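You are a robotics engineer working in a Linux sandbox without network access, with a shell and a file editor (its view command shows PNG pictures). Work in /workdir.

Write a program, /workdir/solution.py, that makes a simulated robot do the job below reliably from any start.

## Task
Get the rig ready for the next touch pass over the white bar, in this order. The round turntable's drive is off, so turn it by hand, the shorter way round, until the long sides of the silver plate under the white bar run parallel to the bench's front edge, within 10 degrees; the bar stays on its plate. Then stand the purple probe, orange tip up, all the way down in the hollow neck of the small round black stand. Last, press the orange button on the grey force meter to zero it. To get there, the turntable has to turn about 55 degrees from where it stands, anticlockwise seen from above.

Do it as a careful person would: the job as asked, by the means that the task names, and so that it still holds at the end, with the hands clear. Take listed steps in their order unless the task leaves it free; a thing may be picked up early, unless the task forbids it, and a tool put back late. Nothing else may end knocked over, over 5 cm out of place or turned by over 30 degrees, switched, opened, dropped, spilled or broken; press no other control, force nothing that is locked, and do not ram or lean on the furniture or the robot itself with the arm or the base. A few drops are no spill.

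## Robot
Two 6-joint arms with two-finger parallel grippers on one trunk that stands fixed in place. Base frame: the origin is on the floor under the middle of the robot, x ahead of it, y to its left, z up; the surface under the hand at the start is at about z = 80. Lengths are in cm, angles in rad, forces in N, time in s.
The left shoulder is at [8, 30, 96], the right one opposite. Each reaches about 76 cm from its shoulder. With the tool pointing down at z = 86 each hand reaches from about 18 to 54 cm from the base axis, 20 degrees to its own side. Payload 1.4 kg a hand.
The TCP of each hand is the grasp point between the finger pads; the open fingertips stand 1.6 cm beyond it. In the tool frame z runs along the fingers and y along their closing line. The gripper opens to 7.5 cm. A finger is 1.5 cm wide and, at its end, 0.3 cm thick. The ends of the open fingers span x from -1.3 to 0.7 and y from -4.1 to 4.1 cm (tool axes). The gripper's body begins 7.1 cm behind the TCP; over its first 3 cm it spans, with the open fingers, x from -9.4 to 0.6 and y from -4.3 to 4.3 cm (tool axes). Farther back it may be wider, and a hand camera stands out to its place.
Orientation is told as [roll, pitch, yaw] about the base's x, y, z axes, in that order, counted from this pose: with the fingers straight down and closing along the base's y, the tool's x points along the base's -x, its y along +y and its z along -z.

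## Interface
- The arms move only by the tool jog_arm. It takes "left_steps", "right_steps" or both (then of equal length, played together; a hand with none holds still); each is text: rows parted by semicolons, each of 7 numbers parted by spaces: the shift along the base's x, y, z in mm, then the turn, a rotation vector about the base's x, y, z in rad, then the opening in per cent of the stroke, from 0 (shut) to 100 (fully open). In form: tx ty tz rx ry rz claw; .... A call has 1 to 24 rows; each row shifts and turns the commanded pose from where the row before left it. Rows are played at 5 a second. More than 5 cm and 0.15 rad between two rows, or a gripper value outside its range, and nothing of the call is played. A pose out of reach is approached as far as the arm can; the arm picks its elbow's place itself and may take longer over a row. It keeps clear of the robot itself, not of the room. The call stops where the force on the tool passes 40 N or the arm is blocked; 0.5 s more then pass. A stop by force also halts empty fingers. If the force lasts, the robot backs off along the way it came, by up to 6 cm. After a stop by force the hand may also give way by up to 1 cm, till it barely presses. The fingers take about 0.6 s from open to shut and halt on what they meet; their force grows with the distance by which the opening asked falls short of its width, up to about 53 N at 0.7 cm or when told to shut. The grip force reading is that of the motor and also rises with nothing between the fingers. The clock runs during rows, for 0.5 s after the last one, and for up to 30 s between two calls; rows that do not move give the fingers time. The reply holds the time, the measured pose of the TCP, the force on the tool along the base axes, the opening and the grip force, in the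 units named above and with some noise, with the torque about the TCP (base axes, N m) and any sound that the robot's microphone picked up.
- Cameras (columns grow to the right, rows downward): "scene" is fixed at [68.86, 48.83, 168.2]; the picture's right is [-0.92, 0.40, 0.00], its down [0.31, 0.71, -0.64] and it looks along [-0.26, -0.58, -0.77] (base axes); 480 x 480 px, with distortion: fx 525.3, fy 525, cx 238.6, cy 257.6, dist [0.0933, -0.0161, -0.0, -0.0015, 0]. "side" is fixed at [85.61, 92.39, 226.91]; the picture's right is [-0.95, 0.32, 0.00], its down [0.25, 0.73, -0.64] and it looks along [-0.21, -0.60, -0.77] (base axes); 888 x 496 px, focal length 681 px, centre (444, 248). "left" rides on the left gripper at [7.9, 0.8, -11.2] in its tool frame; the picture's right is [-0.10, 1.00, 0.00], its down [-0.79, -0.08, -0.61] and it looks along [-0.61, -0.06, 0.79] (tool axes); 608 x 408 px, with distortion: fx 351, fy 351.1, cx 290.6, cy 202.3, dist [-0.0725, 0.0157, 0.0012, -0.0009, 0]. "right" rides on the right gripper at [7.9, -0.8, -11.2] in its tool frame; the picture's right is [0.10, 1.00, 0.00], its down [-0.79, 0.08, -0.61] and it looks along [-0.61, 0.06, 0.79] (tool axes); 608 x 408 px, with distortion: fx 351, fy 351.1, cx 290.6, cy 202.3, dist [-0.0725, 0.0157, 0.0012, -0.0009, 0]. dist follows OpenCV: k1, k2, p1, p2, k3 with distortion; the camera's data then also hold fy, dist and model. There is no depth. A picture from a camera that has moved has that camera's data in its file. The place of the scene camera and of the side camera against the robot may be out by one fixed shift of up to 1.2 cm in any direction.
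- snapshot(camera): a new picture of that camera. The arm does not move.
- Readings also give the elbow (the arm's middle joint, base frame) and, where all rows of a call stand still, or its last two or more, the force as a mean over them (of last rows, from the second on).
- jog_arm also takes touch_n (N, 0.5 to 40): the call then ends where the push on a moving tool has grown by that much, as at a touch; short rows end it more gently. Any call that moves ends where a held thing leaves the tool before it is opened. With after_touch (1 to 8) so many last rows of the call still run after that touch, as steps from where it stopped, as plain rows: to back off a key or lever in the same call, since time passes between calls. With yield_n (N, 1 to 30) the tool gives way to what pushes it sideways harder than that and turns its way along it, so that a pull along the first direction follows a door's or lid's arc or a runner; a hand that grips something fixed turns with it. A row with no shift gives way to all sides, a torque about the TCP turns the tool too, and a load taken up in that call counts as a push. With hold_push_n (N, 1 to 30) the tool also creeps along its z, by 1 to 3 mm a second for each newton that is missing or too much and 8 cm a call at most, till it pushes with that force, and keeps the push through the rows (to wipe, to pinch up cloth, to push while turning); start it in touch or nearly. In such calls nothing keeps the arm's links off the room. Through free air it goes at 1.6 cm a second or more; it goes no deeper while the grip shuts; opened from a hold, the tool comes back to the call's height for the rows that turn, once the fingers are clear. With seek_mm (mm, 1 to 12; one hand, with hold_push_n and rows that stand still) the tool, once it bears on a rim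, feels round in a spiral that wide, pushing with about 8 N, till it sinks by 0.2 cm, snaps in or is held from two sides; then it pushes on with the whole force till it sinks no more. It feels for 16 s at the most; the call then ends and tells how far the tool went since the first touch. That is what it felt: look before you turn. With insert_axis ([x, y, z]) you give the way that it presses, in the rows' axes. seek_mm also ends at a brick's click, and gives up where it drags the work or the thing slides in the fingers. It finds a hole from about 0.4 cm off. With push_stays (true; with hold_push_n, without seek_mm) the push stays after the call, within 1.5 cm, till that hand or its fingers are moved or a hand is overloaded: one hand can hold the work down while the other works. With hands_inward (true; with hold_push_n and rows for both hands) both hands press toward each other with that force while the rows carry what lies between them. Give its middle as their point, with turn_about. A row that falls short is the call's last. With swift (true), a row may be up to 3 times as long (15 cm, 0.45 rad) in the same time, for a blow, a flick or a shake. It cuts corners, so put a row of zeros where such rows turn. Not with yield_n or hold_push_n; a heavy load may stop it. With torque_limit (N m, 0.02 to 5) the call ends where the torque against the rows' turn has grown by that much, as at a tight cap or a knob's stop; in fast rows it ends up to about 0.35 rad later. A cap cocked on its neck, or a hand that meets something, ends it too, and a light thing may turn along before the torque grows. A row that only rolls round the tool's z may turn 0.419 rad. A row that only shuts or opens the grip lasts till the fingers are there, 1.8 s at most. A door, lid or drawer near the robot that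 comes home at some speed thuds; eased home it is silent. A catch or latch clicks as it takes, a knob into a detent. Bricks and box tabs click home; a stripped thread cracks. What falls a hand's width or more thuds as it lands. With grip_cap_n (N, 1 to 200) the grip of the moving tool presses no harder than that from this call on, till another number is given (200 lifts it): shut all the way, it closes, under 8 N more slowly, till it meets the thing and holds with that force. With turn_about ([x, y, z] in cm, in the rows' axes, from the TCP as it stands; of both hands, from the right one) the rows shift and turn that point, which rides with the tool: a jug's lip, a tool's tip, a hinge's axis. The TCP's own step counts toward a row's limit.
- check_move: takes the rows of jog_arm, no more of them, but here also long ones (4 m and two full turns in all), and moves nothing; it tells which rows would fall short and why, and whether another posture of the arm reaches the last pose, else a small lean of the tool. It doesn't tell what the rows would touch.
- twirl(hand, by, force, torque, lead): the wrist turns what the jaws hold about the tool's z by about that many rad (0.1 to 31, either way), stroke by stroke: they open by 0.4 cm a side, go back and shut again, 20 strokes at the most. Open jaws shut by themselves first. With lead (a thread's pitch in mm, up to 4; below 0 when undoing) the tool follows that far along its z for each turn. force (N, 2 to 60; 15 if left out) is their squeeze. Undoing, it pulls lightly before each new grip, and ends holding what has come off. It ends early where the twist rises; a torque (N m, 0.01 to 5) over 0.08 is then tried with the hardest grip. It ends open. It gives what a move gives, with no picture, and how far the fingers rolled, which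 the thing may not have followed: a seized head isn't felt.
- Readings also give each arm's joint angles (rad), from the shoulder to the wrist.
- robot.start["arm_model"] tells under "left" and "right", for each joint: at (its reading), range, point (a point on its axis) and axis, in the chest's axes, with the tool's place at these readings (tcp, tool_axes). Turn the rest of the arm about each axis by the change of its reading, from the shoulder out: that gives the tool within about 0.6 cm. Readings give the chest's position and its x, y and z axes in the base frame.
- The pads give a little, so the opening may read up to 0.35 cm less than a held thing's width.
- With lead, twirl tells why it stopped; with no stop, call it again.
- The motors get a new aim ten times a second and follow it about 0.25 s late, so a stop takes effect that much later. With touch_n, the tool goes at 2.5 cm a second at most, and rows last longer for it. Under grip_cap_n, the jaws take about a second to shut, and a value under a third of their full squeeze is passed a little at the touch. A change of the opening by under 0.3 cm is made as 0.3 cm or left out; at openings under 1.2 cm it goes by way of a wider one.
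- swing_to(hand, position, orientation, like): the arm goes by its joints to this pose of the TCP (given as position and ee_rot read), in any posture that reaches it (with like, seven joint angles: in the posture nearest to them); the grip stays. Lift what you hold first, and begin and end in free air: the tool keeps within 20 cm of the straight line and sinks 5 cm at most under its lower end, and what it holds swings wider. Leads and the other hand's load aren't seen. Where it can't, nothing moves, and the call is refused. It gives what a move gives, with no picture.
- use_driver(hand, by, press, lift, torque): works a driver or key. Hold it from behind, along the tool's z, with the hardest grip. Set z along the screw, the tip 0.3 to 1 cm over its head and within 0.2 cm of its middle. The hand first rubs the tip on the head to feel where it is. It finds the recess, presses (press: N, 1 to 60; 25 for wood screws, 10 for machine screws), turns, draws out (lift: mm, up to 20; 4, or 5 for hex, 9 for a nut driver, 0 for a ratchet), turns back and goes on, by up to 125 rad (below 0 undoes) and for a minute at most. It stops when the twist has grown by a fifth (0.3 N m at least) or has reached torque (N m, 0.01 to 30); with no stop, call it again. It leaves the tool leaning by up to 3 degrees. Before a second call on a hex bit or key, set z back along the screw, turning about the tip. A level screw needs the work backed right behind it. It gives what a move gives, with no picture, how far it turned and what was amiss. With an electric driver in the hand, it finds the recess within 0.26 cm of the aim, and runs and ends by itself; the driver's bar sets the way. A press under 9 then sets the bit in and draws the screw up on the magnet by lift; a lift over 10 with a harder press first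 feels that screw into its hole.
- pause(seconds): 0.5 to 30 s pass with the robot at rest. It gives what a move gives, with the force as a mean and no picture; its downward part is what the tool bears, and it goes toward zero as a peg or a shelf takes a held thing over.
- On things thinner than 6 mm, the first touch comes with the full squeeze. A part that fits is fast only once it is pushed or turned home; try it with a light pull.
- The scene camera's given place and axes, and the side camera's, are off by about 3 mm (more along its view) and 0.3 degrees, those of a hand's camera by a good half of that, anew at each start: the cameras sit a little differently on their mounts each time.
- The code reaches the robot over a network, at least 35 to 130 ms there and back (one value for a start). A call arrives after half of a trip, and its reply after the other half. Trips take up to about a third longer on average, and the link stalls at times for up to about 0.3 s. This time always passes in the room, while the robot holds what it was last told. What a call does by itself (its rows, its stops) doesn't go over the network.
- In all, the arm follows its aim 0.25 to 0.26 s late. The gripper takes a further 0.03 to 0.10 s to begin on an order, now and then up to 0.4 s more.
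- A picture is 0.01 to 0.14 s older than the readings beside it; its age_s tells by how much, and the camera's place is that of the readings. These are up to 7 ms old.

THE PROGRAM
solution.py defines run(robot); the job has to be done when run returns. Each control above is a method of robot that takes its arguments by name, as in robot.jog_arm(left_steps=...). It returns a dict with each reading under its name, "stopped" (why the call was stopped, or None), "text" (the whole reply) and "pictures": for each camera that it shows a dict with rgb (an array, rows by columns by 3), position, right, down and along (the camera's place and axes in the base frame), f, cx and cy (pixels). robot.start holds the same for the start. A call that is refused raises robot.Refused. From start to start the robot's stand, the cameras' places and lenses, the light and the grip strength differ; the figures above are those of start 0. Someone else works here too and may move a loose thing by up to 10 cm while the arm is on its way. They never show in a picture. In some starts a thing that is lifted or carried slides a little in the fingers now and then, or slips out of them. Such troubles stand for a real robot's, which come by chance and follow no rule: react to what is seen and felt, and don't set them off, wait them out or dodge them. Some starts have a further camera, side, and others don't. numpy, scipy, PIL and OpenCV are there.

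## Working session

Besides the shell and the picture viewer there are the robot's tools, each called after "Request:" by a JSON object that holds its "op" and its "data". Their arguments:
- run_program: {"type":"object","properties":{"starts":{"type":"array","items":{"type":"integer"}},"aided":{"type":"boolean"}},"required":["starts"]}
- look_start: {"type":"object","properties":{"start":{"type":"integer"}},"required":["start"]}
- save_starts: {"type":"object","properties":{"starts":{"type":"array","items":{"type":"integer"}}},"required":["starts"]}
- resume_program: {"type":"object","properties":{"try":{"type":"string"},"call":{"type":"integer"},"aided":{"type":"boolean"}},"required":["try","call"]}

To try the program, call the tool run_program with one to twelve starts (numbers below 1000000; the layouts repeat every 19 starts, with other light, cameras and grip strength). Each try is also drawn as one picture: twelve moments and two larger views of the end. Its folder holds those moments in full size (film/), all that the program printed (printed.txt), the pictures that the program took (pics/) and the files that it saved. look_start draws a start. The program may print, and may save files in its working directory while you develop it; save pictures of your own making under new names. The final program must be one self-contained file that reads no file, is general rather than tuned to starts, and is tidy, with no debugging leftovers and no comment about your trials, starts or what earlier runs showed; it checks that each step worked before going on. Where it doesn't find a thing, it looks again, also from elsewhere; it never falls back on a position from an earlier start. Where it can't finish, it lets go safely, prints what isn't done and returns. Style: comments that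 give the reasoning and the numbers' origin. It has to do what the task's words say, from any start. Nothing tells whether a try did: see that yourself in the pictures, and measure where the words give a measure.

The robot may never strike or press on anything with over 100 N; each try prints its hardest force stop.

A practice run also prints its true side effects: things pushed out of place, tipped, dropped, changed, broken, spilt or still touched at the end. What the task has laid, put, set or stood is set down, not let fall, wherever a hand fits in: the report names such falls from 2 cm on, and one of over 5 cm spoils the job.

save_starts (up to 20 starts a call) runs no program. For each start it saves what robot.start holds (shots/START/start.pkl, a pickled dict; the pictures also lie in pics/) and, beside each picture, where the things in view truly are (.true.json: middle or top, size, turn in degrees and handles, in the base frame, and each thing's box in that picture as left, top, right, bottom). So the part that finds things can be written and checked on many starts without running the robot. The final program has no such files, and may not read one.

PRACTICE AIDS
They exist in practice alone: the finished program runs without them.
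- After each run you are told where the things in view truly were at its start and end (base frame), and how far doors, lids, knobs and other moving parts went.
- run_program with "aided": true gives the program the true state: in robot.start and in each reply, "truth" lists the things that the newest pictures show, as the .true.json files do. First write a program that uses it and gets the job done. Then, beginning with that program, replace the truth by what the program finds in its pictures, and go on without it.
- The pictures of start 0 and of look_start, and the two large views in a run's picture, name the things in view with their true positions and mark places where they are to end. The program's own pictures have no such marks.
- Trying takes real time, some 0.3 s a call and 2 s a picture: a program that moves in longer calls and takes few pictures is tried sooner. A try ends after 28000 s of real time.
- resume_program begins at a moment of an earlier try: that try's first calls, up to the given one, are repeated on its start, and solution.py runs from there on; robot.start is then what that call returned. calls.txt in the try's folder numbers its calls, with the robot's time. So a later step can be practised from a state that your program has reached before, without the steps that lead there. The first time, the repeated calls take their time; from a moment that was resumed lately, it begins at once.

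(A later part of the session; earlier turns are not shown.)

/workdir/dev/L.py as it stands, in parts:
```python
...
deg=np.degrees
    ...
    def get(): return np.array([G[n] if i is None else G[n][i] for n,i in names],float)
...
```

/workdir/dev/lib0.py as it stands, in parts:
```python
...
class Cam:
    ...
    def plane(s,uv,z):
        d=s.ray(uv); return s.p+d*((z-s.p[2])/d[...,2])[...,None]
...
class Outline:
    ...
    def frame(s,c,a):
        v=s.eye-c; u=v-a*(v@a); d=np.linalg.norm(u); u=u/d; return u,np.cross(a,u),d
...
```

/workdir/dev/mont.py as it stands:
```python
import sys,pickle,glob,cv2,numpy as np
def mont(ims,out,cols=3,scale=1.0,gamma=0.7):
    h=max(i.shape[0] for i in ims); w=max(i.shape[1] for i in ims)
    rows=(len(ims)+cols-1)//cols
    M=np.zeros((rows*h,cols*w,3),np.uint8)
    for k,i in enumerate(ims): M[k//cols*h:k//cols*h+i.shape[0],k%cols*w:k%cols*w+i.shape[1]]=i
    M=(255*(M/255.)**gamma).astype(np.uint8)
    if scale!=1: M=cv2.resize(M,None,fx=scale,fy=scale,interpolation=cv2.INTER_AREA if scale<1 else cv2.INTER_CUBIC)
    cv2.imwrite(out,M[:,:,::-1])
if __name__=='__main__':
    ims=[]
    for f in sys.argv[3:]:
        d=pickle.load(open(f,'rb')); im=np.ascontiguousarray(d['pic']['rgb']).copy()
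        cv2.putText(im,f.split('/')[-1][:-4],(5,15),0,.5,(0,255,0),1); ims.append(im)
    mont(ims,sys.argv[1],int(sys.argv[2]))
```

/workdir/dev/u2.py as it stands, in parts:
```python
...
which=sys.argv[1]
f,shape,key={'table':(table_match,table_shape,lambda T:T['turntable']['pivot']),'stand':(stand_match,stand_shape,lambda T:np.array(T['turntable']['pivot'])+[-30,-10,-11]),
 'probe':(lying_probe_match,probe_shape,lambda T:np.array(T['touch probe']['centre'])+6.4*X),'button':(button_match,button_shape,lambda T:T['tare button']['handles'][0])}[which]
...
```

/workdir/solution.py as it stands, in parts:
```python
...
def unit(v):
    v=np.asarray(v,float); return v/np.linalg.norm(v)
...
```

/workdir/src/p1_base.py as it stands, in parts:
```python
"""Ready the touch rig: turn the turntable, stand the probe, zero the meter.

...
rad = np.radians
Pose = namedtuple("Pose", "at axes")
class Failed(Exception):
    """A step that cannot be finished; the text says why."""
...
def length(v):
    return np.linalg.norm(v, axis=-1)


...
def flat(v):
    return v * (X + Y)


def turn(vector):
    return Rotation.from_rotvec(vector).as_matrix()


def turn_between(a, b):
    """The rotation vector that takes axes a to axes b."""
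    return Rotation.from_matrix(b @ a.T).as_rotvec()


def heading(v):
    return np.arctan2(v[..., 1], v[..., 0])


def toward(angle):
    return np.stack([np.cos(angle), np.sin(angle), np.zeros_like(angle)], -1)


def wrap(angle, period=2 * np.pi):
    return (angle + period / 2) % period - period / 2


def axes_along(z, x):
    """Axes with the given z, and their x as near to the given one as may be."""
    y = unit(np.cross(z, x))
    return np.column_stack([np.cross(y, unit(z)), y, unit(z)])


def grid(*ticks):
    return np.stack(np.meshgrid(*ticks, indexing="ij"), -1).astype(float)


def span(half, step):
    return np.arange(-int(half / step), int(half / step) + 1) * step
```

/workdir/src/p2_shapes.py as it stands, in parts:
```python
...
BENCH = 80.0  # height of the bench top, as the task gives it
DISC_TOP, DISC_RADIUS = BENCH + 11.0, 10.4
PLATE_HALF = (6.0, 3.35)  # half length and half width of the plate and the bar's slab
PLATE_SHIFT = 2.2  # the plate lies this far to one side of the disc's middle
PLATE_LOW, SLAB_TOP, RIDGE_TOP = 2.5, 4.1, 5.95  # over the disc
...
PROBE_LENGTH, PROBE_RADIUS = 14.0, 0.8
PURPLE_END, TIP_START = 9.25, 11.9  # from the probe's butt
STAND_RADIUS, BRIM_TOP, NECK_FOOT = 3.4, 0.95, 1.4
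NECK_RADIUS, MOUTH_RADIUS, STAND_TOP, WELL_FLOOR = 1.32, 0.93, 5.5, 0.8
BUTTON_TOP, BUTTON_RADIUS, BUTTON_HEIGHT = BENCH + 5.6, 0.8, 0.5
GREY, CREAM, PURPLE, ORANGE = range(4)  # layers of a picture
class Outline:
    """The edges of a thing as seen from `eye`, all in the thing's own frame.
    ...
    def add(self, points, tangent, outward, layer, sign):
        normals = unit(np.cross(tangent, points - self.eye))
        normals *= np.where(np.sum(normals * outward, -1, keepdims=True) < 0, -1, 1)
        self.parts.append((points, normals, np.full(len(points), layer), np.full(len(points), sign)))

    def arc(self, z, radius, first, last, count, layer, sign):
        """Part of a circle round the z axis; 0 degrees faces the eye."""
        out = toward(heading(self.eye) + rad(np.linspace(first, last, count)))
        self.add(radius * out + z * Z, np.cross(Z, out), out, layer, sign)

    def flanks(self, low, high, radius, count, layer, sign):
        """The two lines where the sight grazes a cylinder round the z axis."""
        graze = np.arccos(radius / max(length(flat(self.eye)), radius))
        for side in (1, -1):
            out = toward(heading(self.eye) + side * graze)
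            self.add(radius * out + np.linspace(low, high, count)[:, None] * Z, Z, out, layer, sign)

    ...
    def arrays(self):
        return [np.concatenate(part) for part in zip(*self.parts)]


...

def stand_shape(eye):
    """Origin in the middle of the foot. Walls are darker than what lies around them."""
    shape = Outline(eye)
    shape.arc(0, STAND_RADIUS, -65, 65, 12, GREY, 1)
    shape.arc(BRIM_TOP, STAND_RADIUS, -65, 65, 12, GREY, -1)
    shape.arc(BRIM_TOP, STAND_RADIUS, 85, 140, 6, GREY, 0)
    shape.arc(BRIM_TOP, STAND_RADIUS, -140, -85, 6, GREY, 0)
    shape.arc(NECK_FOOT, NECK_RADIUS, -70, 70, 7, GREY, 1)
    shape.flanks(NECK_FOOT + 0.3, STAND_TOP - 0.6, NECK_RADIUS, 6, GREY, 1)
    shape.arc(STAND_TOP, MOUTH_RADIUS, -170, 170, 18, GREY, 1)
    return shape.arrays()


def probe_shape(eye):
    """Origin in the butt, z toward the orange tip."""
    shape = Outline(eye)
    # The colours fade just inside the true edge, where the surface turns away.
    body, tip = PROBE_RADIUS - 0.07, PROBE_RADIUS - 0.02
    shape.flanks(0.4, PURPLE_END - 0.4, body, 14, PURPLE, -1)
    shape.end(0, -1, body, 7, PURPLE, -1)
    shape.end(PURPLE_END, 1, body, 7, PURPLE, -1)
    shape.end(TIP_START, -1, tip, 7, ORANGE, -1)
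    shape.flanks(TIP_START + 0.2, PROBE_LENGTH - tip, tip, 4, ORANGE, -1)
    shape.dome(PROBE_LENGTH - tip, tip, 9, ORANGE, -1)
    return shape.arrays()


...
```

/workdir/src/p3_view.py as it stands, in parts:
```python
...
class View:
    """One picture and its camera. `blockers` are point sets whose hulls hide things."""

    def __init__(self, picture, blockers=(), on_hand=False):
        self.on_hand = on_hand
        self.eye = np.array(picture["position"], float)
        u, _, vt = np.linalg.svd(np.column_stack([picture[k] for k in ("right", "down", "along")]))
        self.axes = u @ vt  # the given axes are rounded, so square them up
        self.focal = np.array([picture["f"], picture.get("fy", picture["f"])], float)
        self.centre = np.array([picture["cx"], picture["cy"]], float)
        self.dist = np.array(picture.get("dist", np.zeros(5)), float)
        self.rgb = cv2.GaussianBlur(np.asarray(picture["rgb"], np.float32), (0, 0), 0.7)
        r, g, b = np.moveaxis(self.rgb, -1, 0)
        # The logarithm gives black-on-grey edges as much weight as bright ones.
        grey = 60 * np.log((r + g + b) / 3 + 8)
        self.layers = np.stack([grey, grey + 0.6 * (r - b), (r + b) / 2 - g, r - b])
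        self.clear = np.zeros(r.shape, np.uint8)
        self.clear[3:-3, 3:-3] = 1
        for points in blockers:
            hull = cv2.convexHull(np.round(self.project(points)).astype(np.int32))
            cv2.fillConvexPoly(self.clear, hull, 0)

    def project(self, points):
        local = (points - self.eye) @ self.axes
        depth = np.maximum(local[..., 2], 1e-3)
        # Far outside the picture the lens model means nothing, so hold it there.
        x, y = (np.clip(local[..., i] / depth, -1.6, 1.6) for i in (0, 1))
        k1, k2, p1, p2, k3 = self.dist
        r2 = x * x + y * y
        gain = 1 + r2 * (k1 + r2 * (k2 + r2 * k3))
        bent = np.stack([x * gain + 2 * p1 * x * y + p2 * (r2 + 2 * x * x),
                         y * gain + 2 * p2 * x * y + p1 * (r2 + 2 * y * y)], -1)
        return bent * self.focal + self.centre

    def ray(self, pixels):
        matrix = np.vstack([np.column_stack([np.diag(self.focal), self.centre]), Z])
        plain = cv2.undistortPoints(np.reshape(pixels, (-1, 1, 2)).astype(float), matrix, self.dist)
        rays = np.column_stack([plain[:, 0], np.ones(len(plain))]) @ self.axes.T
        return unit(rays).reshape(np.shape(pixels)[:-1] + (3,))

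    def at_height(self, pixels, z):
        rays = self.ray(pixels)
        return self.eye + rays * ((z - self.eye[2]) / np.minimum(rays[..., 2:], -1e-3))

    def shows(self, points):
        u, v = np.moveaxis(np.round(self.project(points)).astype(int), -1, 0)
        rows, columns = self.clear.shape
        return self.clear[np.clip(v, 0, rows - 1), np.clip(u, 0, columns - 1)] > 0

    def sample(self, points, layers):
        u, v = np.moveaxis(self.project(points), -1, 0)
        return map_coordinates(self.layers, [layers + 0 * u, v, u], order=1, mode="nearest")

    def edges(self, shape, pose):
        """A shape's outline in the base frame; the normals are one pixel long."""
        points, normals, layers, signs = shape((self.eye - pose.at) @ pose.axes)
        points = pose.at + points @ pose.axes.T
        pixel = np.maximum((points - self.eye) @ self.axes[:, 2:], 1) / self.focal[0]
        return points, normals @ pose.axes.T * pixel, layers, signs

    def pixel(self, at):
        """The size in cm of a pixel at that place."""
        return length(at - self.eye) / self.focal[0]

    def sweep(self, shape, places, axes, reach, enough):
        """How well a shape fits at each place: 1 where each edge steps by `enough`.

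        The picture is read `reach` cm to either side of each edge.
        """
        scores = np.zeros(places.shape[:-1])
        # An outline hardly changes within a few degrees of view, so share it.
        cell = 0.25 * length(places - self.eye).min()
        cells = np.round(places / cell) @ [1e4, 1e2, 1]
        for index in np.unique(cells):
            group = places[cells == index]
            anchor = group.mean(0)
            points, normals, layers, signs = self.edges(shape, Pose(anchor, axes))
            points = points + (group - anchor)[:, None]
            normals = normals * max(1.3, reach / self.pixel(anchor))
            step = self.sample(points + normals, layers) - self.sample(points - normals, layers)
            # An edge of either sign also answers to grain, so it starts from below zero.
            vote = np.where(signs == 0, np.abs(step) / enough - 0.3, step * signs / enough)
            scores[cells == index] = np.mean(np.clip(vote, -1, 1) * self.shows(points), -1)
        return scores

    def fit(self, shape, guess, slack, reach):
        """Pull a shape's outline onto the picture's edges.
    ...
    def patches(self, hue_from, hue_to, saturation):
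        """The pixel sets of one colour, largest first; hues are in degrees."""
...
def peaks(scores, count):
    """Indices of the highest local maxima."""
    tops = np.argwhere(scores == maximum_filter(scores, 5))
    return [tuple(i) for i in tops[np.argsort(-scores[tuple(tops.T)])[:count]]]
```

View /workdir/v/a.png

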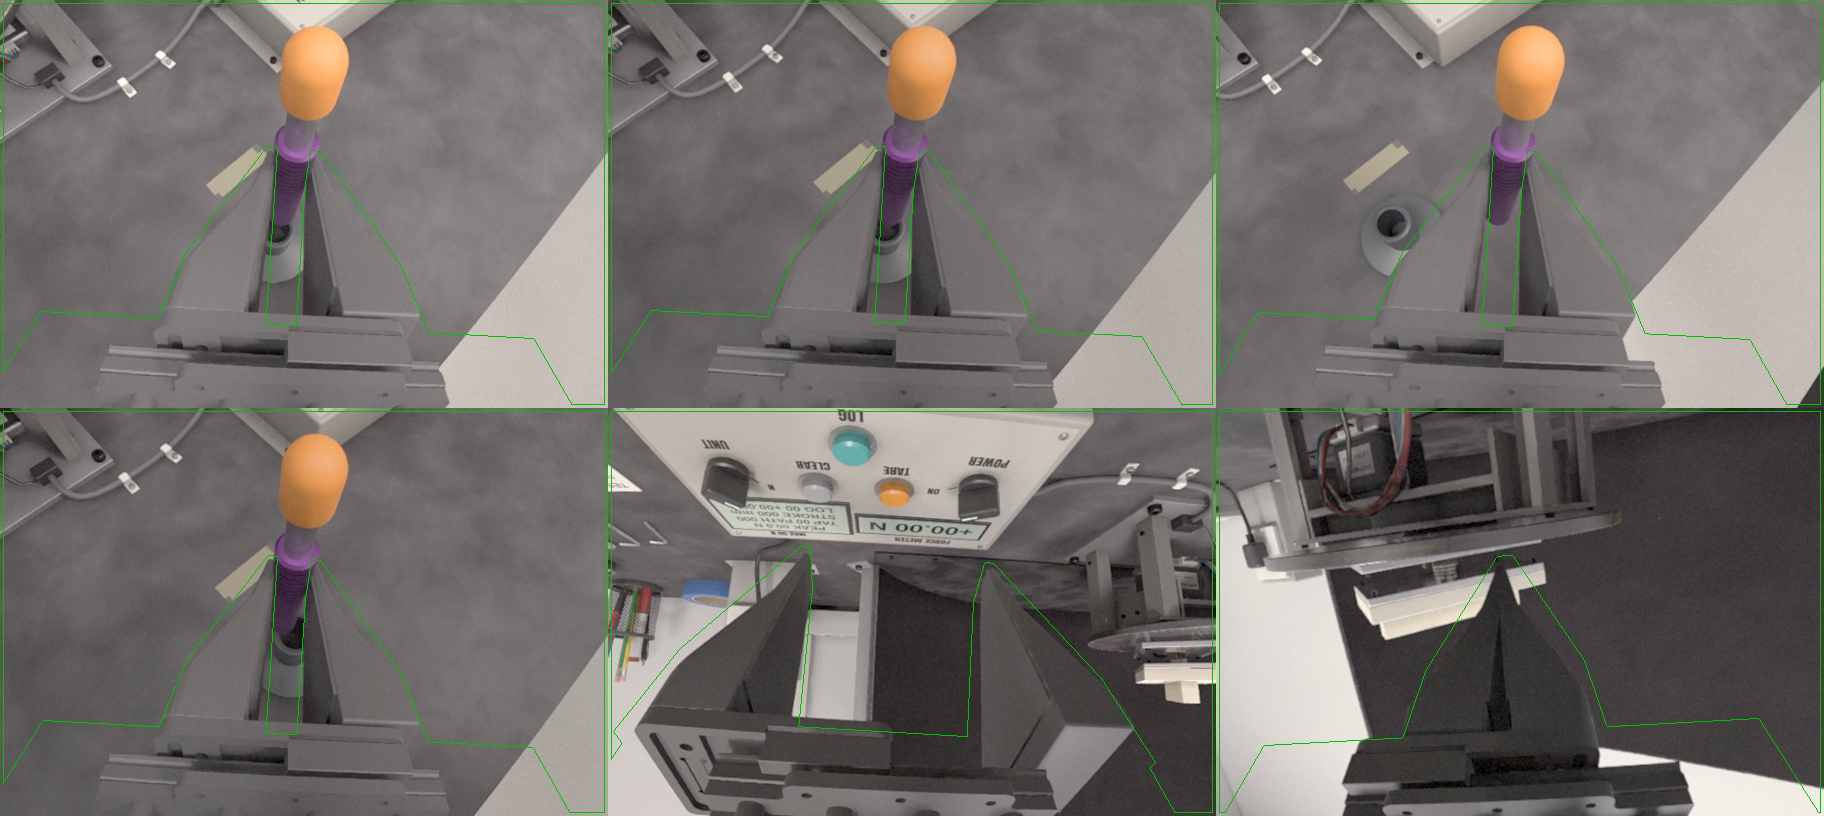

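```bash
cd /workdir/src && cat > p5_arm.py <<'E'
# ---------------------------------------------------------------- the arms
# Link sizes and joint ranges are those of robot.start["arm_model"].

UPPER_ARM, FOREARM, WRIST_LINK = 26.4, np.array([-6, 0, 24.5]), 7.4
WRIST_TO_TCP = np.array([4.4, 0, 16.625])
ELBOW_CRANK = np.arctan2(-FOREARM[0], FOREARM[2])
# The elbow is kept 0.25 rad short of straight, where the arm goes slack.
JOINT_LOW = np.array([-2.58, -1.535, ELBOW_CRANK + 0.25, -1.535, -1.535, -2.059])
JOINT_HIGH = np.array([2.58, 2.059, 3.054, 1.535, 1.535, 2.059])
DOWN = np.diag([-1.0, 1.0, -1.0])  # tool axes with the fingers straight down
FINGERTIP = np.array([0.65, 0, 1.6])  # the corner that is lowest when the hand leans
CAMERA = np.array([7.9, 0, -11.2])
STROKE = 7.5


class Slipped(Failed):
    """The probe has left the fingers."""


def tool_axes(bearing, lean):
    """Fingers leaning from straight down toward a bearing, the camera behind them."""
    return about(2, bearing) @ about(1, -lean) @ DOWN


def placed(axes, point, at):
    """The hand pose that puts a point of the tool frame at a place."""
    return Pose(at - axes @ point, axes)


class Arm:
    """Moves are sent as steps from the measured pose, so the sag is carried along."""

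    def __init__(self, link, name):
        self.link, self.name = link, name
        self.side = 1 if name == "left" else -1
        self.base = np.array([6, 30 * self.side, 96.0])
        self.claw = 100
        self.held = None  # the probe's pose in the tool frame

    @property
    def pose(self):
        reading = self.link.reading
        return Pose(np.array(reading[self.name + "_position"], float),
                    Rotation.from_euler("xyz", reading[self.name + "_ee_rot"]).as_matrix() @ DOWN)

    @property
    def width(self):
        return self.link.reading[self.name + "_width"]

    def joints(self, pose):
        """Inverse kinematics; a pose beyond reach gives a straight elbow."""
        wrist = pose.at - pose.axes @ WRIST_TO_TCP - self.base
        swing = heading(wrist)
        axes = about(2, -swing) @ pose.axes
        yaw = np.arcsin(np.clip(axes[1, 2], -1, 1))
        pitch = np.arctan2(axes[0, 2], axes[2, 2]) % (2 * np.pi)
        rest = (about(1, pitch) @ about(0, -yaw)).T @ axes
        out = length(flat(wrist)) - 2 - WRIST_LINK * np.sin(pitch)
        up = wrist[2] - WRIST_LINK * np.cos(pitch)
        fore = length(FOREARM)
        bend = np.arccos(np.clip((out ** 2 + up ** 2 - UPPER_ARM ** 2 - fore ** 2) / (2 * UPPER_ARM * fore), -1, 1))
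        shoulder = np.arctan2(out, up) - np.arctan2(fore * np.sin(bend), UPPER_ARM + fore * np.cos(bend))
        elbow = bend + ELBOW_CRANK
        return np.array([swing, shoulder, elbow, pitch - shoulder - elbow, yaw, heading(rest[:, 0])])

    def chain(self, joints):
        """Forward kinematics: the hand's pose and the places of the joints."""
        axes = about(2, joints[0])
        points = [self.base + axes @ (2 * X)]
        for angle, part in zip(joints[1:4], (UPPER_ARM * Z, FOREARM, WRIST_LINK * Z)):
            axes = axes @ about(1, angle)
            points.append(points[-1] + axes @ part)
        axes = axes @ about(0, -joints[4]) @ about(2, joints[5])
        return Pose(points[-1] + axes @ WRIST_TO_TCP, axes), np.array(points)

    def ease(self, *poses):
        """The least distance in rad of any joint from its limit, over these poses."""
        joints = np.array([self.joints(pose) for pose in poses])
        return np.minimum(joints - JOINT_LOW, JOINT_HIGH - joints).min()

    def spheres(self, joints, opening=None):
        """Balls (x, y, z, radius) that enclose the arm; the two fingertips come first."""
        pose, (_, elbow, pitch, yaw) = self.chain(joints)
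        half = (self.width if opening is None else opening) / 2
        balls = [(x, side * y, z, radius) for x, y, z, radius in
                 ((-0.2, half + 0.2, 0.9, 1.0), (-2.0, half + 0.3, -3.5, 2.6),
                  (-2.0, half / 2 + 1.5, -8.5, 3.4), (-7.0, half / 2 + 1.5, -8.5, 3.4)) for side in (1, -1)]
        balls += [(-4.4, 0, -13, 4), (3.5, 0, -12, 1.8), (*CAMERA, 2.4)]
        if self.held is not None:
            balls += [(*(self.held.at + s * self.held.axes[:, 2]), PROBE_RADIUS) for s in np.linspace(0.8, 13.2, 6)]
        balls = np.array(balls)
        balls[:, :3] = pose.at + balls[:, :3] @ pose.axes.T
        links = np.vstack([np.linspace(elbow, pitch, 5), yaw])
        return np.vstack([balls, np.column_stack([links, np.full(len(links), 4.2)])])

    def follow(self, path):
        """Play poses as rows. Tells whether all of them were played."""
        rows = [" ".join(f"{v:.4f}" for v in (*10 * (b.at - a.at), *turn_between(a.axes, b.axes), self.claw))
                for a, b in zip([self.pose, *path], path)]
        for first in range(0, len(rows), 24):
            stopped = self.link.jog(self.name, rows[first:first + 24])
            if self.held is not None and self.claw == 0 and ("left the tool" in (stopped or "") or self.width < 0.7):
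                self.held = None
                raise Slipped("the probe slipped out of the fingers")
            if stopped:
                return False
        return True

    def line(self, goal, step=2.0):
        start = self.pose
        spin = turn_between(start.axes, goal.axes)
        count = int(max(length(goal.at - start.at) / step, length(spin) / 0.12)) + 1
        return self.follow([Pose(start.at + (goal.at - start.at) * k, turn(spin * k) @ start.axes)
                            for k in np.arange(1, count + 1) / count])

    def shift(self, by, step=2.0):
        return self.line(shifted(self.pose, by), step)

    def settle(self, goal, tolerance, tries=5):
        """Go to a pose and send what friction left undone, till the reading agrees."""
        for _ in range(tries):
            now = self.pose
            aligned = length(turn_between(now.axes, goal.axes)) < 0.02
            if aligned and length(goal.at - now.at) < tolerance:
                break
            if not self.line(Pose(goal.at, now.axes if aligned else goal.axes)):
                raise Failed(f"the {self.name} arm was stopped on its way")

    def grip(self, opening):
        """Open to so many cm; 0 shuts with full force."""
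        self.claw = 100 * opening / STROKE
        self.follow([self.pose] * 4)


E
python - <<'E'
s=open('p1_base.py').read()
s=s.replace('''def turn_between''','''def about(axis, angle):
    """The rotation about one of the base's axes, given by its index."""
    c, s = np.cos(angle), np.sin(angle)
    i, j = (axis + 1) % 3, (axis + 2) % 3
    matrix = np.eye(3)
    matrix[i, i], matrix[i, j], matrix[j, i], matrix[j, j] = c, -s, s, c
    return matrix


def turn_between''')
s=s.replace('''def grid(''','''def shifted(pose, by):
    return Pose(pose.at + by, pose.axes)


def compose(frame, pose):
    """A pose given in a frame, told in that frame's parent."""
    return Pose(frame.at + frame.axes @ pose.at, frame.axes @ pose.axes)


def relative(frame, pose):
    """A pose told in a frame's own axes."""
    return Pose((pose.at - frame.at) @ frame.axes, frame.axes.T @ pose.axes)


def grid(''')
open('p1_base.py','w').write(s)
E
cd ../dev && cat > u4.py <<'E'
from L import *
A={n:Arm(None,n) for n in('left','right')}
def held(lean,s=7.3):
    d=np.array([np.cos(lean),0,-np.sin(lean)]); n=np.array([np.sin(lean),0,np.cos(lean)])
    return Pose(FINGERTIP-.8*n-s*d,axes_along(d,n))
def ins(a,st,lean):
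    h=held(lean); best=(-9,0)
    for b in range(-180,180,10):
        R=about(2,rad(b))@h.axes.T; e=a.ease(*[placed(R,h.at,st+z*Z) for z in (0,9.5)])
        best=max(best,(e,b))
    return best
for lean in (30,40,50):
  print('lean',lean,'rows y, cols x=35..60; left | right')
  for y in range(-20,15,5):
    print('%4d'%y,' | '.join(' '.join('%5.2f/%4d'%ins(a,np.array([x,y,80.]),rad(lean)) for x in range(35,61,5)) for a in A.values()))
print('pick by tip direction')
for lean in (30,40,50):
 for p in ([43,10],[38,20],[48,-3]):
  for n,a in A.items():
    print(lean,p,n[0],' '.join('%5.2f'%a.ease(*[placed(tool_axes(rad(psi+180),rad(lean)),FINGERTIP,np.array([*p,80.+z])) for z in(0,8)]) for psi in range(0,360,30)))
E
python u4.py
```

```text
lean 30 rows y, cols x=35..60; left | right
 -20  0.06/-120 -0.09/   0 -0.22/   0 -0.25/  30 -0.25/  30 -0.25/  40 |  0.50/  80  0.50/ -50  0.49/  80  0.49/  80  0.43/  80  0.12/  80
 -15  0.36/  10  0.17/  10  0.07/-110 -0.12/  10 -0.25/  40 -0.25/  40 |  0.49/  90  0.49/  90  0.47/  90  0.46/ -50  0.38/ -50  0.27/ -50
 -10  0.37/-120  0.30/  20  0.28/  20  0.09/  20 -0.25/  40 -0.25/  40 |  0.49/ 100  0.44/ 100  0.49/ -40  0.38/  90  0.39/  90  0.07/ -40
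  -5  0.43/-120  0.38/  20  0.40/-110  0.13/-100 -0.10/  20 -0.20/  20 |  0.45/ 110  0.49/ -30  0.47/ 100  0.36/ -40  0.32/ -40 -0.11/  80
   0  0.49/  20  0.48/-110  0.43/  30  0.31/-100  0.11/  30 -0.03/  30 |  0.49/ -20  0.48/ 110  0.43/ -30  0.31/ 100  0.11/ -30 -0.03/ -30
   5  0.45/-110  0.49/  30  0.47/-100  0.36/  40  0.32/  40 -0.11/ -80 |  0.43/ 120  0.38/ -20  0.40/ 110  0.13/ 100 -0.10/ -20 -0.20/ -20
  10  0.49/-100  0.44/-100  0.49/  40  0.38/ -90  0.39/ -90  0.07/  40 |  0.37/ 120  0.30/ -20  0.28/ -20  0.09/ -20 -0.25/ 120 -0.25/ 120
lean 40 rows y, cols x=35..60; left | right
 -20  0.12/-120 -0.01/   0 -0.22/-100 -0.25/  30 -0.25/  40 -0.25/  40 |  0.56/  80  0.52/  80  0.48/  80  0.45/  80  0.34/  80  0.15/ -50
 -15  0.28/  10  0.21/  10 -0.00/  10 -0.25/  30 -0.25/  40 -0.25/  40 |  0.55/  90  0.51/  90  0.44/  90  0.40/ -50  0.37/ -50  0.18/  80
 -10  0.36/-120  0.21/  20  0.22/-110  0.04/-100 -0.15/ -90 -0.25/  50 |  0.54/ -30  0.43/ 100  0.46/ -40  0.36/  90  0.28/  90  0.13/ -40
  -5  0.39/-120  0.36/  20  0.28/-110  0.17/-100 -0.02/  20 -0.25/ -80 |  0.44/ 110  0.47/ -30  0.44/ 100  0.28/ -40  0.22/  90 -0.02/  80
   0  0.46/  20  0.42/-110  0.39/  30  0.31/-100  0.16/  30 -0.14/ -80 |  0.46/ -20  0.42/ 110  0.39/ -30  0.31/ 100  0.16/ -30 -0.14/  80
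   5  0.44/-110  0.47/  30  0.44/-100  0.28/  40  0.22/ -90 -0.02/ -80 |  0.39/ 120  0.36/ -20  0.28/ 110  0.17/ 100 -0.02/ -20 -0.25/  80
  10  0.54/  30  0.43/-100  0.46/  40  0.36/ -90  0.28/ -90  0.13/  40 |  0.36/ 120  0.21/ -20  0.22/ 110  0.04/ 100 -0.15/  90 -0.25/ 120
lean 50 rows y, cols x=35..60; left | right
 -20 -0.09/-110 -0.20/ -10 -0.25/  30 -0.25/  40 -0.25/  40 -0.25/  50 |  0.48/  80  0.46/ -50  0.42/  80  0.39/  80  0.25/  80  0.16/ -50
 -15  0.23/-120  0.08/-110 -0.08/-100 -0.24/ -90 -0.25/  40 -0.25/  50 |  0.48/  90  0.47/  90  0.39/  90  0.33/ -50  0.25/  80  0.04/ -40
 -10  0.33/-120  0.18/-110  0.05/  10 -0.05/  10 -0.25/  40 -0.25/  50 |  0.48/ 100  0.39/ 100  0.41/ -40  0.33/  90  0.22/ -40 -0.09/ -30
  -5  0.33/-120  0.34/  20  0.22/  20  0.11/  20 -0.21/  10 -0.25/  50 |  0.41/ 110  0.42/ -30  0.37/ 100  0.19/  90  0.18/  90 -0.21/  70
   0  0.41/  20  0.35/-110  0.30/  30  0.26/  30  0.04/ -90 -0.25/  50 |  0.41/ -20  0.35/ 110  0.30/ -30  0.26/ -30  0.04/  90 -0.25/ 110
   5  0.41/-110  0.42/  30  0.37/-100  0.19/ -90  0.18/ -90 -0.21/ -70 |  0.33/ 120  0.34/ -20  0.22/ -20  0.11/ -20 -0.21/ -10 -0.25/ 120
  10  0.48/-100  0.39/-100  0.41/  40  0.33/ -90  0.22/  40 -0.09/  30 |  0.33/ 120  0.18/ 110  0.05/ -10 -0.05/ -10 -0.25/ 120 -0.25/ 120
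pick by tip direction
30 [43, 10] l -0.69 -0.22  0.25  0.66  0.96  1.05  0.98  0.70  0.30 -0.17 -0.64 -1.06
30 [43, 10] r -0.47 -0.84 -0.90 -0.50 -0.31 -0.25  0.26  0.55  0.57  0.33 -0.25 -0.28
30 [38, 20] l -0.85 -0.42  0.09  0.62  0.78  0.68  0.69  0.81  0.57 -0.00 -0.49 -0.91
30 [38, 20] r -0.40 -0.69 -1.05 -0.61 -0.36 -0.25 -0.25 -0.25 -0.25 -0.25 -0.25 -0.25
30 [48, -3] l -0.53 -0.35 -0.25  0.33  0.63  0.68  0.51 -0.25 -0.25 -0.46 -0.78 -0.97
30 [48, -3] r -0.62 -1.04 -0.70 -0.45 -0.25  0.44  0.80  0.93  0.84  0.53 -0.06 -0.41
40 [43, 10] l -0.75 -0.41  0.17  0.77  0.93  0.83  0.91  0.83  0.23 -0.34 -0.73 -1.06
40 [43, 10] r -0.60 -0.88 -0.93 -0.62 -0.41 -0.25  0.61  0.91  0.93  0.68 -0.25 -0.36
40 [38, 20] l -0.89 -0.53 -0.06  0.58  0.65  0.49  0.50  0.69  0.47 -0.14 -0.59 -0.94
40 [38, 20] r -0.51 -0.75 -1.05 -0.68 -0.47 -0.25 -0.25  0.43  0.59  0.36 -0.25 -0.25
40 [48, -3] l -0.65 -0.46 -0.25  0.62  0.96  1.01  0.82  0.20 -0.32 -0.58 -0.82 -0.99
40 [48, -3] r -0.69 -1.05 -0.76 -0.56 -0.28  0.59  1.08  1.22  1.13  0.70 -0.17 -0.52
50 [43, 10] l -0.85 -0.73  0.04  0.70  0.77  0.64  0.75  0.72  0.12 -0.71 -0.84 -1.07
50 [43, 10] r -0.73 -0.92 -0.96 -0.76 -0.53 -0.25  0.84  1.18  1.20  0.89 -0.24 -0.47
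50 [38, 20] l -0.93 -0.64 -0.22  0.45  0.53  0.31  0.33  0.59  0.33 -0.30 -0.69 -0.97
50 [38, 20] r -0.65 -0.81 -1.06 -0.78 -0.60 -0.25 -0.01  0.80  0.94  0.73 -0.25 -0.29
50 [48, -3] l -0.78 -0.58 -0.25  0.79  1.18  1.19  0.95  0.37 -0.42 -0.71 -0.87 -1.01
50 [48, -3] r -0.81 -1.06 -0.83 -0.69 -0.37  0.70  1.01  1.00  1.09  0.74 -0.28 -0.65
```

```bash
cd /workdir/src && python - <<'E'
s=open('p5_arm.py').read()
s=s.replace("kept 0.25 rad short","kept 0.15 rad short").replace("ELBOW_CRANK + 0.25","ELBOW_CRANK + 0.15")
s=s.replace('''    def grip(self''','''    def lower(self, goal, push, beyond, step, axis=Z, exact=np.inf, until=lambda: False):
        """Sink along an axis to the pose where a touch is due, and up to `beyond` past it.

        The force readings are mostly friction, so a touch is told from the hand
        falling behind its orders; it ends `push` cm behind. Every step also sends
        the sideways error, since a pressed arm creeps outward, and the hand barely
        sinks while that error is over `exact`. Returns what was sent in vain.
        """
        excess = np.zeros(3)
        for _ in range(60):
            before = self.pose.at
            gap = (before - goal.at) @ axis
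            # Friction alone can swallow 1.1 cm where the joints turn back.
            if gap < -beyond or -excess @ axis > (push if gap < 0.8 else max(push, 1.4)) or until():
                break
            aside = goal.at + gap * axis - before
            sink = min(step, gap + beyond + 0.1) if length(aside) < exact else step / 4
            if not self.shift(aside - sink * axis):
                break
            moved = self.pose.at - before
            excess = excess + aside - sink * axis - moved if -moved @ axis < 0.6 * sink else np.zeros(3)
        return excess

    def grip(self''')
open('p5_arm.py','w').write(s)
s=open('p2_shapes.py').read()
a=s.index('def stand_shape'); b=s.index('def probe_shape')
s=s[:a]+'''def stand_shape(eye):
    """Origin in the middle of the foot. Walls are darker than what lies around them."""
    shape = Outline(eye)
    # Close up, often just a strip of it shows between the fingers: sample it densely.
    n = 18 if length(eye) < 45 else 6
    shape.arc(0, STAND_RADIUS, -65, 65, 2 * n, GREY, 1)
    shape.arc(BRIM_TOP, STAND_RADIUS, -65, 65, 2 * n, GREY, -1)
    shape.arc(BRIM_TOP, STAND_RADIUS, 85, 140, n, GREY, 0)
    shape.arc(BRIM_TOP, STAND_RADIUS, -140, -85, n, GREY, 0)
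    shape.arc(NECK_FOOT, NECK_RADIUS, -70, 70, n, GREY, 1)
    shape.flanks(NECK_FOOT + 0.3, STAND_TOP - 0.6, NECK_RADIUS, n, GREY, 1)
    shape.arc(STAND_TOP, MOUTH_RADIUS, -170, 170, 3 * n, GREY, 1)
    return shape.arrays()


'''+s[b:]
open('p2_shapes.py','w').write(s)
s=open('p3_view.py').read()
s=s.replace('''            points, normals, layers, signs = self.edges(shape, Pose(anchor, axes))
''','''            edges = self.edges(shape, Pose(anchor, axes))
            points, normals, layers, signs = (part[::len(part) // 100 + 1] for part in edges)
''')
a=s.index('        self.clear = np.zeros'); b=s.index('    def project')
s=s[:a]+'''        self.clear = np.zeros(r.shape, np.uint8)
        self.clear[3:-3, 3:-3] = 1

    def hide(self, points):
        """Leave out what lies behind the hull of these points."""
        cv2.fillConvexPoly(self.clear, cv2.convexHull(np.round(self.project(points)).astype(np.int32)), 0)

'''+s[b:]
s=s.replace('''    """One picture and its camera. `blockers` are point sets whose hulls hide things."""

    def __init__(self, picture, blockers=(), on_hand=False):''','''    """One picture and its camera."""

    def __init__(self, picture, on_hand=False):''')
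open('p3_view.py','w').write(s)
E
cat > p4_find.py <<'E'
# ---------------------------------------------------------------- finding things
# Each finder gives a pose, or None where too little of the outline is there.

HAND_SLACK = [1.5, 1.5, 1.5, rad(4), rad(4), rad(4)]  # a hand camera is 2 to 6 degrees off
FIXED_SLACK = [1.5, 1.5, 0.5, rad(0.3), rad(0.3), rad(10)]  # a fixed one only 0.3 degrees


def best_fit(view, shape, guesses, reach, share, slack=None):
    """The best of the fitted guesses, if that share of its edges in view is found."""
    slack = slack or (HAND_SLACK if view.on_hand else FIXED_SLACK)
    matches = [view.fit(shape, guess, slack, reach) for guess in guesses]
    sound = [m for m in matches if m.hits >= share * max(m.seen, 0.6 * m.total)]
    return max(sound, key=lambda m: m.hits).pose if sound else None


def find_table(view):
    guesses = []
    angles = np.arange(0, 2 * np.pi, rad(10))
    # A hand camera's tilt error makes the table seem up to 3 cm high or low.
    for height in DISC_TOP + (span(3, 1.5) if view.on_hand else np.zeros(1)):
        slabs = grid(np.arange(45, 100), np.arange(-45, 45), [height])[:, :, 0]
        # The bar's slab is white, so try only the bright places.
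        grey = view.sample(slabs + SLAB_TOP * Z, GREY) * view.shows(slabs + SLAB_TOP * Z)
        bright = (maximum_filter(grey, 3) > grey.max() - 25) & (grey > 0)
        scores = np.zeros(bright.shape + angles.shape)
        for i, angle in enumerate(angles):
            axes = about(2, angle)
            scores[bright, i] = view.sweep(table_shape, slabs[bright] + PLATE_SHIFT * axes[:, 1], axes, 0.6, 25)
        guesses += [Pose(slabs[i, j] + PLATE_SHIFT * toward(angles[k] + np.pi / 2), about(2, angles[k]))
                    for i, j, k in peaks(scores, 6)]
    return best_fit(view, table_shape, guesses, 1.0, 0.62)


def find_table_again(view, table):
    """For a fixed camera, once the disc has been turned about its known middle."""
    places = table.at + grid(span(1.6, 0.8), span(1.6, 0.8), [0])[:, :, 0]
    axes = [about(2, heading(table.axes[:, 0]) + angle) for angle in span(rad(81), rad(5))]
    scores = np.stack([view.sweep(table_shape, places, a, 0.5, 25) for a in axes], -1)
    return best_fit(view, table_shape, [Pose(places[i, j], axes[k]) for i, j, k in peaks(scores, 3)], 0.8, 0.62)


def find_table_near(view, table):
    """For a hand camera, whose error shifts the table but hardly turns it."""
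    places = table.at + grid(span(4, 1), span(4, 0.5), span(4, 0.5))
    scores = view.sweep(table_shape, places, table.axes, 0.3, 25)
    return best_fit(view, table_shape, [Pose(places[i], table.axes) for i in peaks(scores, 5)], 1.0, 0.62)


def find_front_edge(view):
    """The heading of the bench's front edge: a long line with lighter floor before it."""
    angles = np.pi / 2 + span(rad(25), rad(0.5))
    along, across = toward(angles)[:, None, None], toward(angles - np.pi / 2)[:, None, None]
    points = (np.arange(18, 45, 0.4)[:, None] * X + BENCH * Z)[:, None] + span(55, 2)[:, None] * along
    step = view.sample(points - 0.5 * across, GREY) - view.sample(points + 0.5 * across, GREY)
    votes = np.sum(np.clip(step / 20, -1, 1) * view.shows(points), -1).max(1)
    return angles[np.argmax(votes)] if votes.max() > 15 else None  # 15 votes are 30 cm of edge


def find_stand(view):
    places = grid(np.arange(25, 75, 0.35), np.arange(-55, 55, 0.35), [BENCH])[:, :, 0]
    tried = view.shows(places + STAND_TOP * Z) & (view.pixel(places) < (0.15 if view.on_hand else 1))
    scores = np.zeros(tried.shape)
    scores[tried] = view.sweep(stand_shape, places[tried], np.eye(3), 0.22, 14)
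    return best_fit(view, stand_shape, [Pose(places[i], np.eye(3)) for i in peaks(scores, 6)], 0.5,
                    0.5 if view.on_hand else 0.68)


def find_mouth(view, stand):
    """The stand through the gap between the fingers, where only its place is in doubt."""
    places = stand.at + grid(span(0.9, 0.1), span(0.9, 0.1), [0])[:, :, 0]
    scores = view.sweep(stand_shape, places, stand.axes, 0.1, 14)
    slack = [0.5, 0.5, 0.2, rad(0.5), rad(0.5), rad(0.5)]
    matches = [view.fit(stand_shape, Pose(places[i], stand.axes), slack, 0.2) for i in peaks(scores, 3)]
    best = max(matches, key=lambda m: m.hits)
    return best.pose if best.hits >= max(0.45 * best.seen, 18) else None


def orange_patches(view):
    return view.patches(8, 40, 0.5)


def find_lying_probe(view):
    guesses = []
    level = BENCH + PROBE_RADIUS
    tips = [view.at_height(patch.mean(0), level) for patch in orange_patches(view)]
    for patch in view.patches(255, 325, 0.3)[:3]:
        body = view.at_height(patch, level).mean(0)
        for tip in tips:
            if 4 < length(tip - body) < 14:
                along = unit(tip - body)
                guesses.append(Pose(tip - along * (PROBE_LENGTH + TIP_START) / 2, axes_along(along, Z)))
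    return best_fit(view, probe_shape, guesses, 0.8, 0.35)


def find_held_probe(view, hand, held):
    """Its pose in the tool frame; between flat pads it can only slide or swing in their plane."""
    grip = held.at + GRIP_POINT * held.axes[:, 2]
    slides = grid(span(1, 0.25), [0], span(3.5, 0.25))[:, 0] @ (hand.axes @ held.axes).T
    swings = [about(1, angle) @ held.axes for angle in span(rad(31), rad(5))]
    starts = [compose(hand, Pose(grip - GRIP_POINT * axes[:, 2], axes)) for axes in swings]
    scores = np.stack([view.sweep(probe_shape, start.at + slides, start.axes, 0.15, 20) for start in starts])
    guesses = [compose(hand, held)] + [shifted(starts[k], slides[i, j]) for k, i, j in peaks(scores, 3)]
    probe = best_fit(view, probe_shape, guesses, 0.3, 0.4, [1, 1, 1, 0.1, 0.1, 0.1])
    if probe is None:
        return None
    probe = relative(hand, probe)
    return Pose(probe.at, axes_along(probe.axes[:, 2], held.axes[:, 0]))


def find_standing_probe(view, stand):
    """The probe upright in the stand's neck, at whatever depth."""
    lifts = np.arange(0, STAND_TOP, 0.3)
    places = stand.at + grid(span(0.9, 0.3), span(0.9, 0.3), WELL_FLOOR + lifts) @ stand.axes.T
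    scores = view.sweep(probe_shape, places, stand.axes, 0.2, 20)
    slack = [0.4, 0.4, 1.5, rad(3), rad(3), rad(3)]
    return best_fit(view, probe_shape, [Pose(places[i], stand.axes) for i in peaks(scores, 3)], 0.4, 0.3, slack)


def find_button(view):
    """Of the orange things, the button is the round one with a teal button 4.4 cm from it."""
    guesses = []
    marks = [view.at_height(patch.mean(0), BUTTON_TOP) for patch in view.patches(160, 200, 0.3)]
    for patch in orange_patches(view):
        top = view.at_height(patch.mean(0), BUTTON_TOP - BUTTON_HEIGHT / 2) + BUTTON_HEIGHT / 2 * Z
        if any(2.5 < length(top - mark) < 6.5 for mark in marks):
            guesses.append(Pose(top, np.eye(3)))
    return best_fit(view, button_shape, guesses, 0.4, 0.55)


def find_button_near(view, button):
    """Close up the teal button may be out of the picture; the size gives the distance."""
    guesses = []
    for patch in orange_patches(view):
        middle = view.eye + view.ray(patch.mean(0)) * length(button.at - view.eye)
        if length(middle - button.at) < 5:
            guesses.append(Pose(middle + BUTTON_HEIGHT / 2 * Z, np.eye(3)))
    return best_fit(view, button_shape, guesses, 0.4, 0.55)


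E
python - <<'E'
s=open('/workdir/src/p2_shapes.py').read()
s=s.replace("STAND_RADIUS, BRIM_TOP, NECK_FOOT =","# Gripped here it hangs nearly balanced, and the fingers stay 1 cm over the stand's neck.\nGRIP_POINT = 7.3\nSTAND_RADIUS, BRIM_TOP, NECK_FOOT =")
open('/workdir/src/p2_shapes.py','w').write(s)
s=open('/workdir/src/p3_view.py').read()
s=s.replace("        # An outline hardly changes","        if not scores.size:\n            return scores\n        # An outline hardly changes")
open('/workdir/src/p3_view.py','w').write(s)
E
cat > p6_room.py <<'E'
# ---------------------------------------------------------------- looking and getting about

class Link:
    """The robot and its newest readings."""

    def __init__(self, robot):
        self.robot, self.reading = robot, robot.start
        self.fixed = [name for name in ("scene", "side") if name in robot.start["pictures"]]
        self.pictures = dict(robot.start["pictures"])  # good until an arm moves
        self.clicks = 0

    def jog(self, hand, rows):
        self.reading = self.robot.jog_arm(**{hand + "_steps": ";".join(rows)})
        self.pictures = {}
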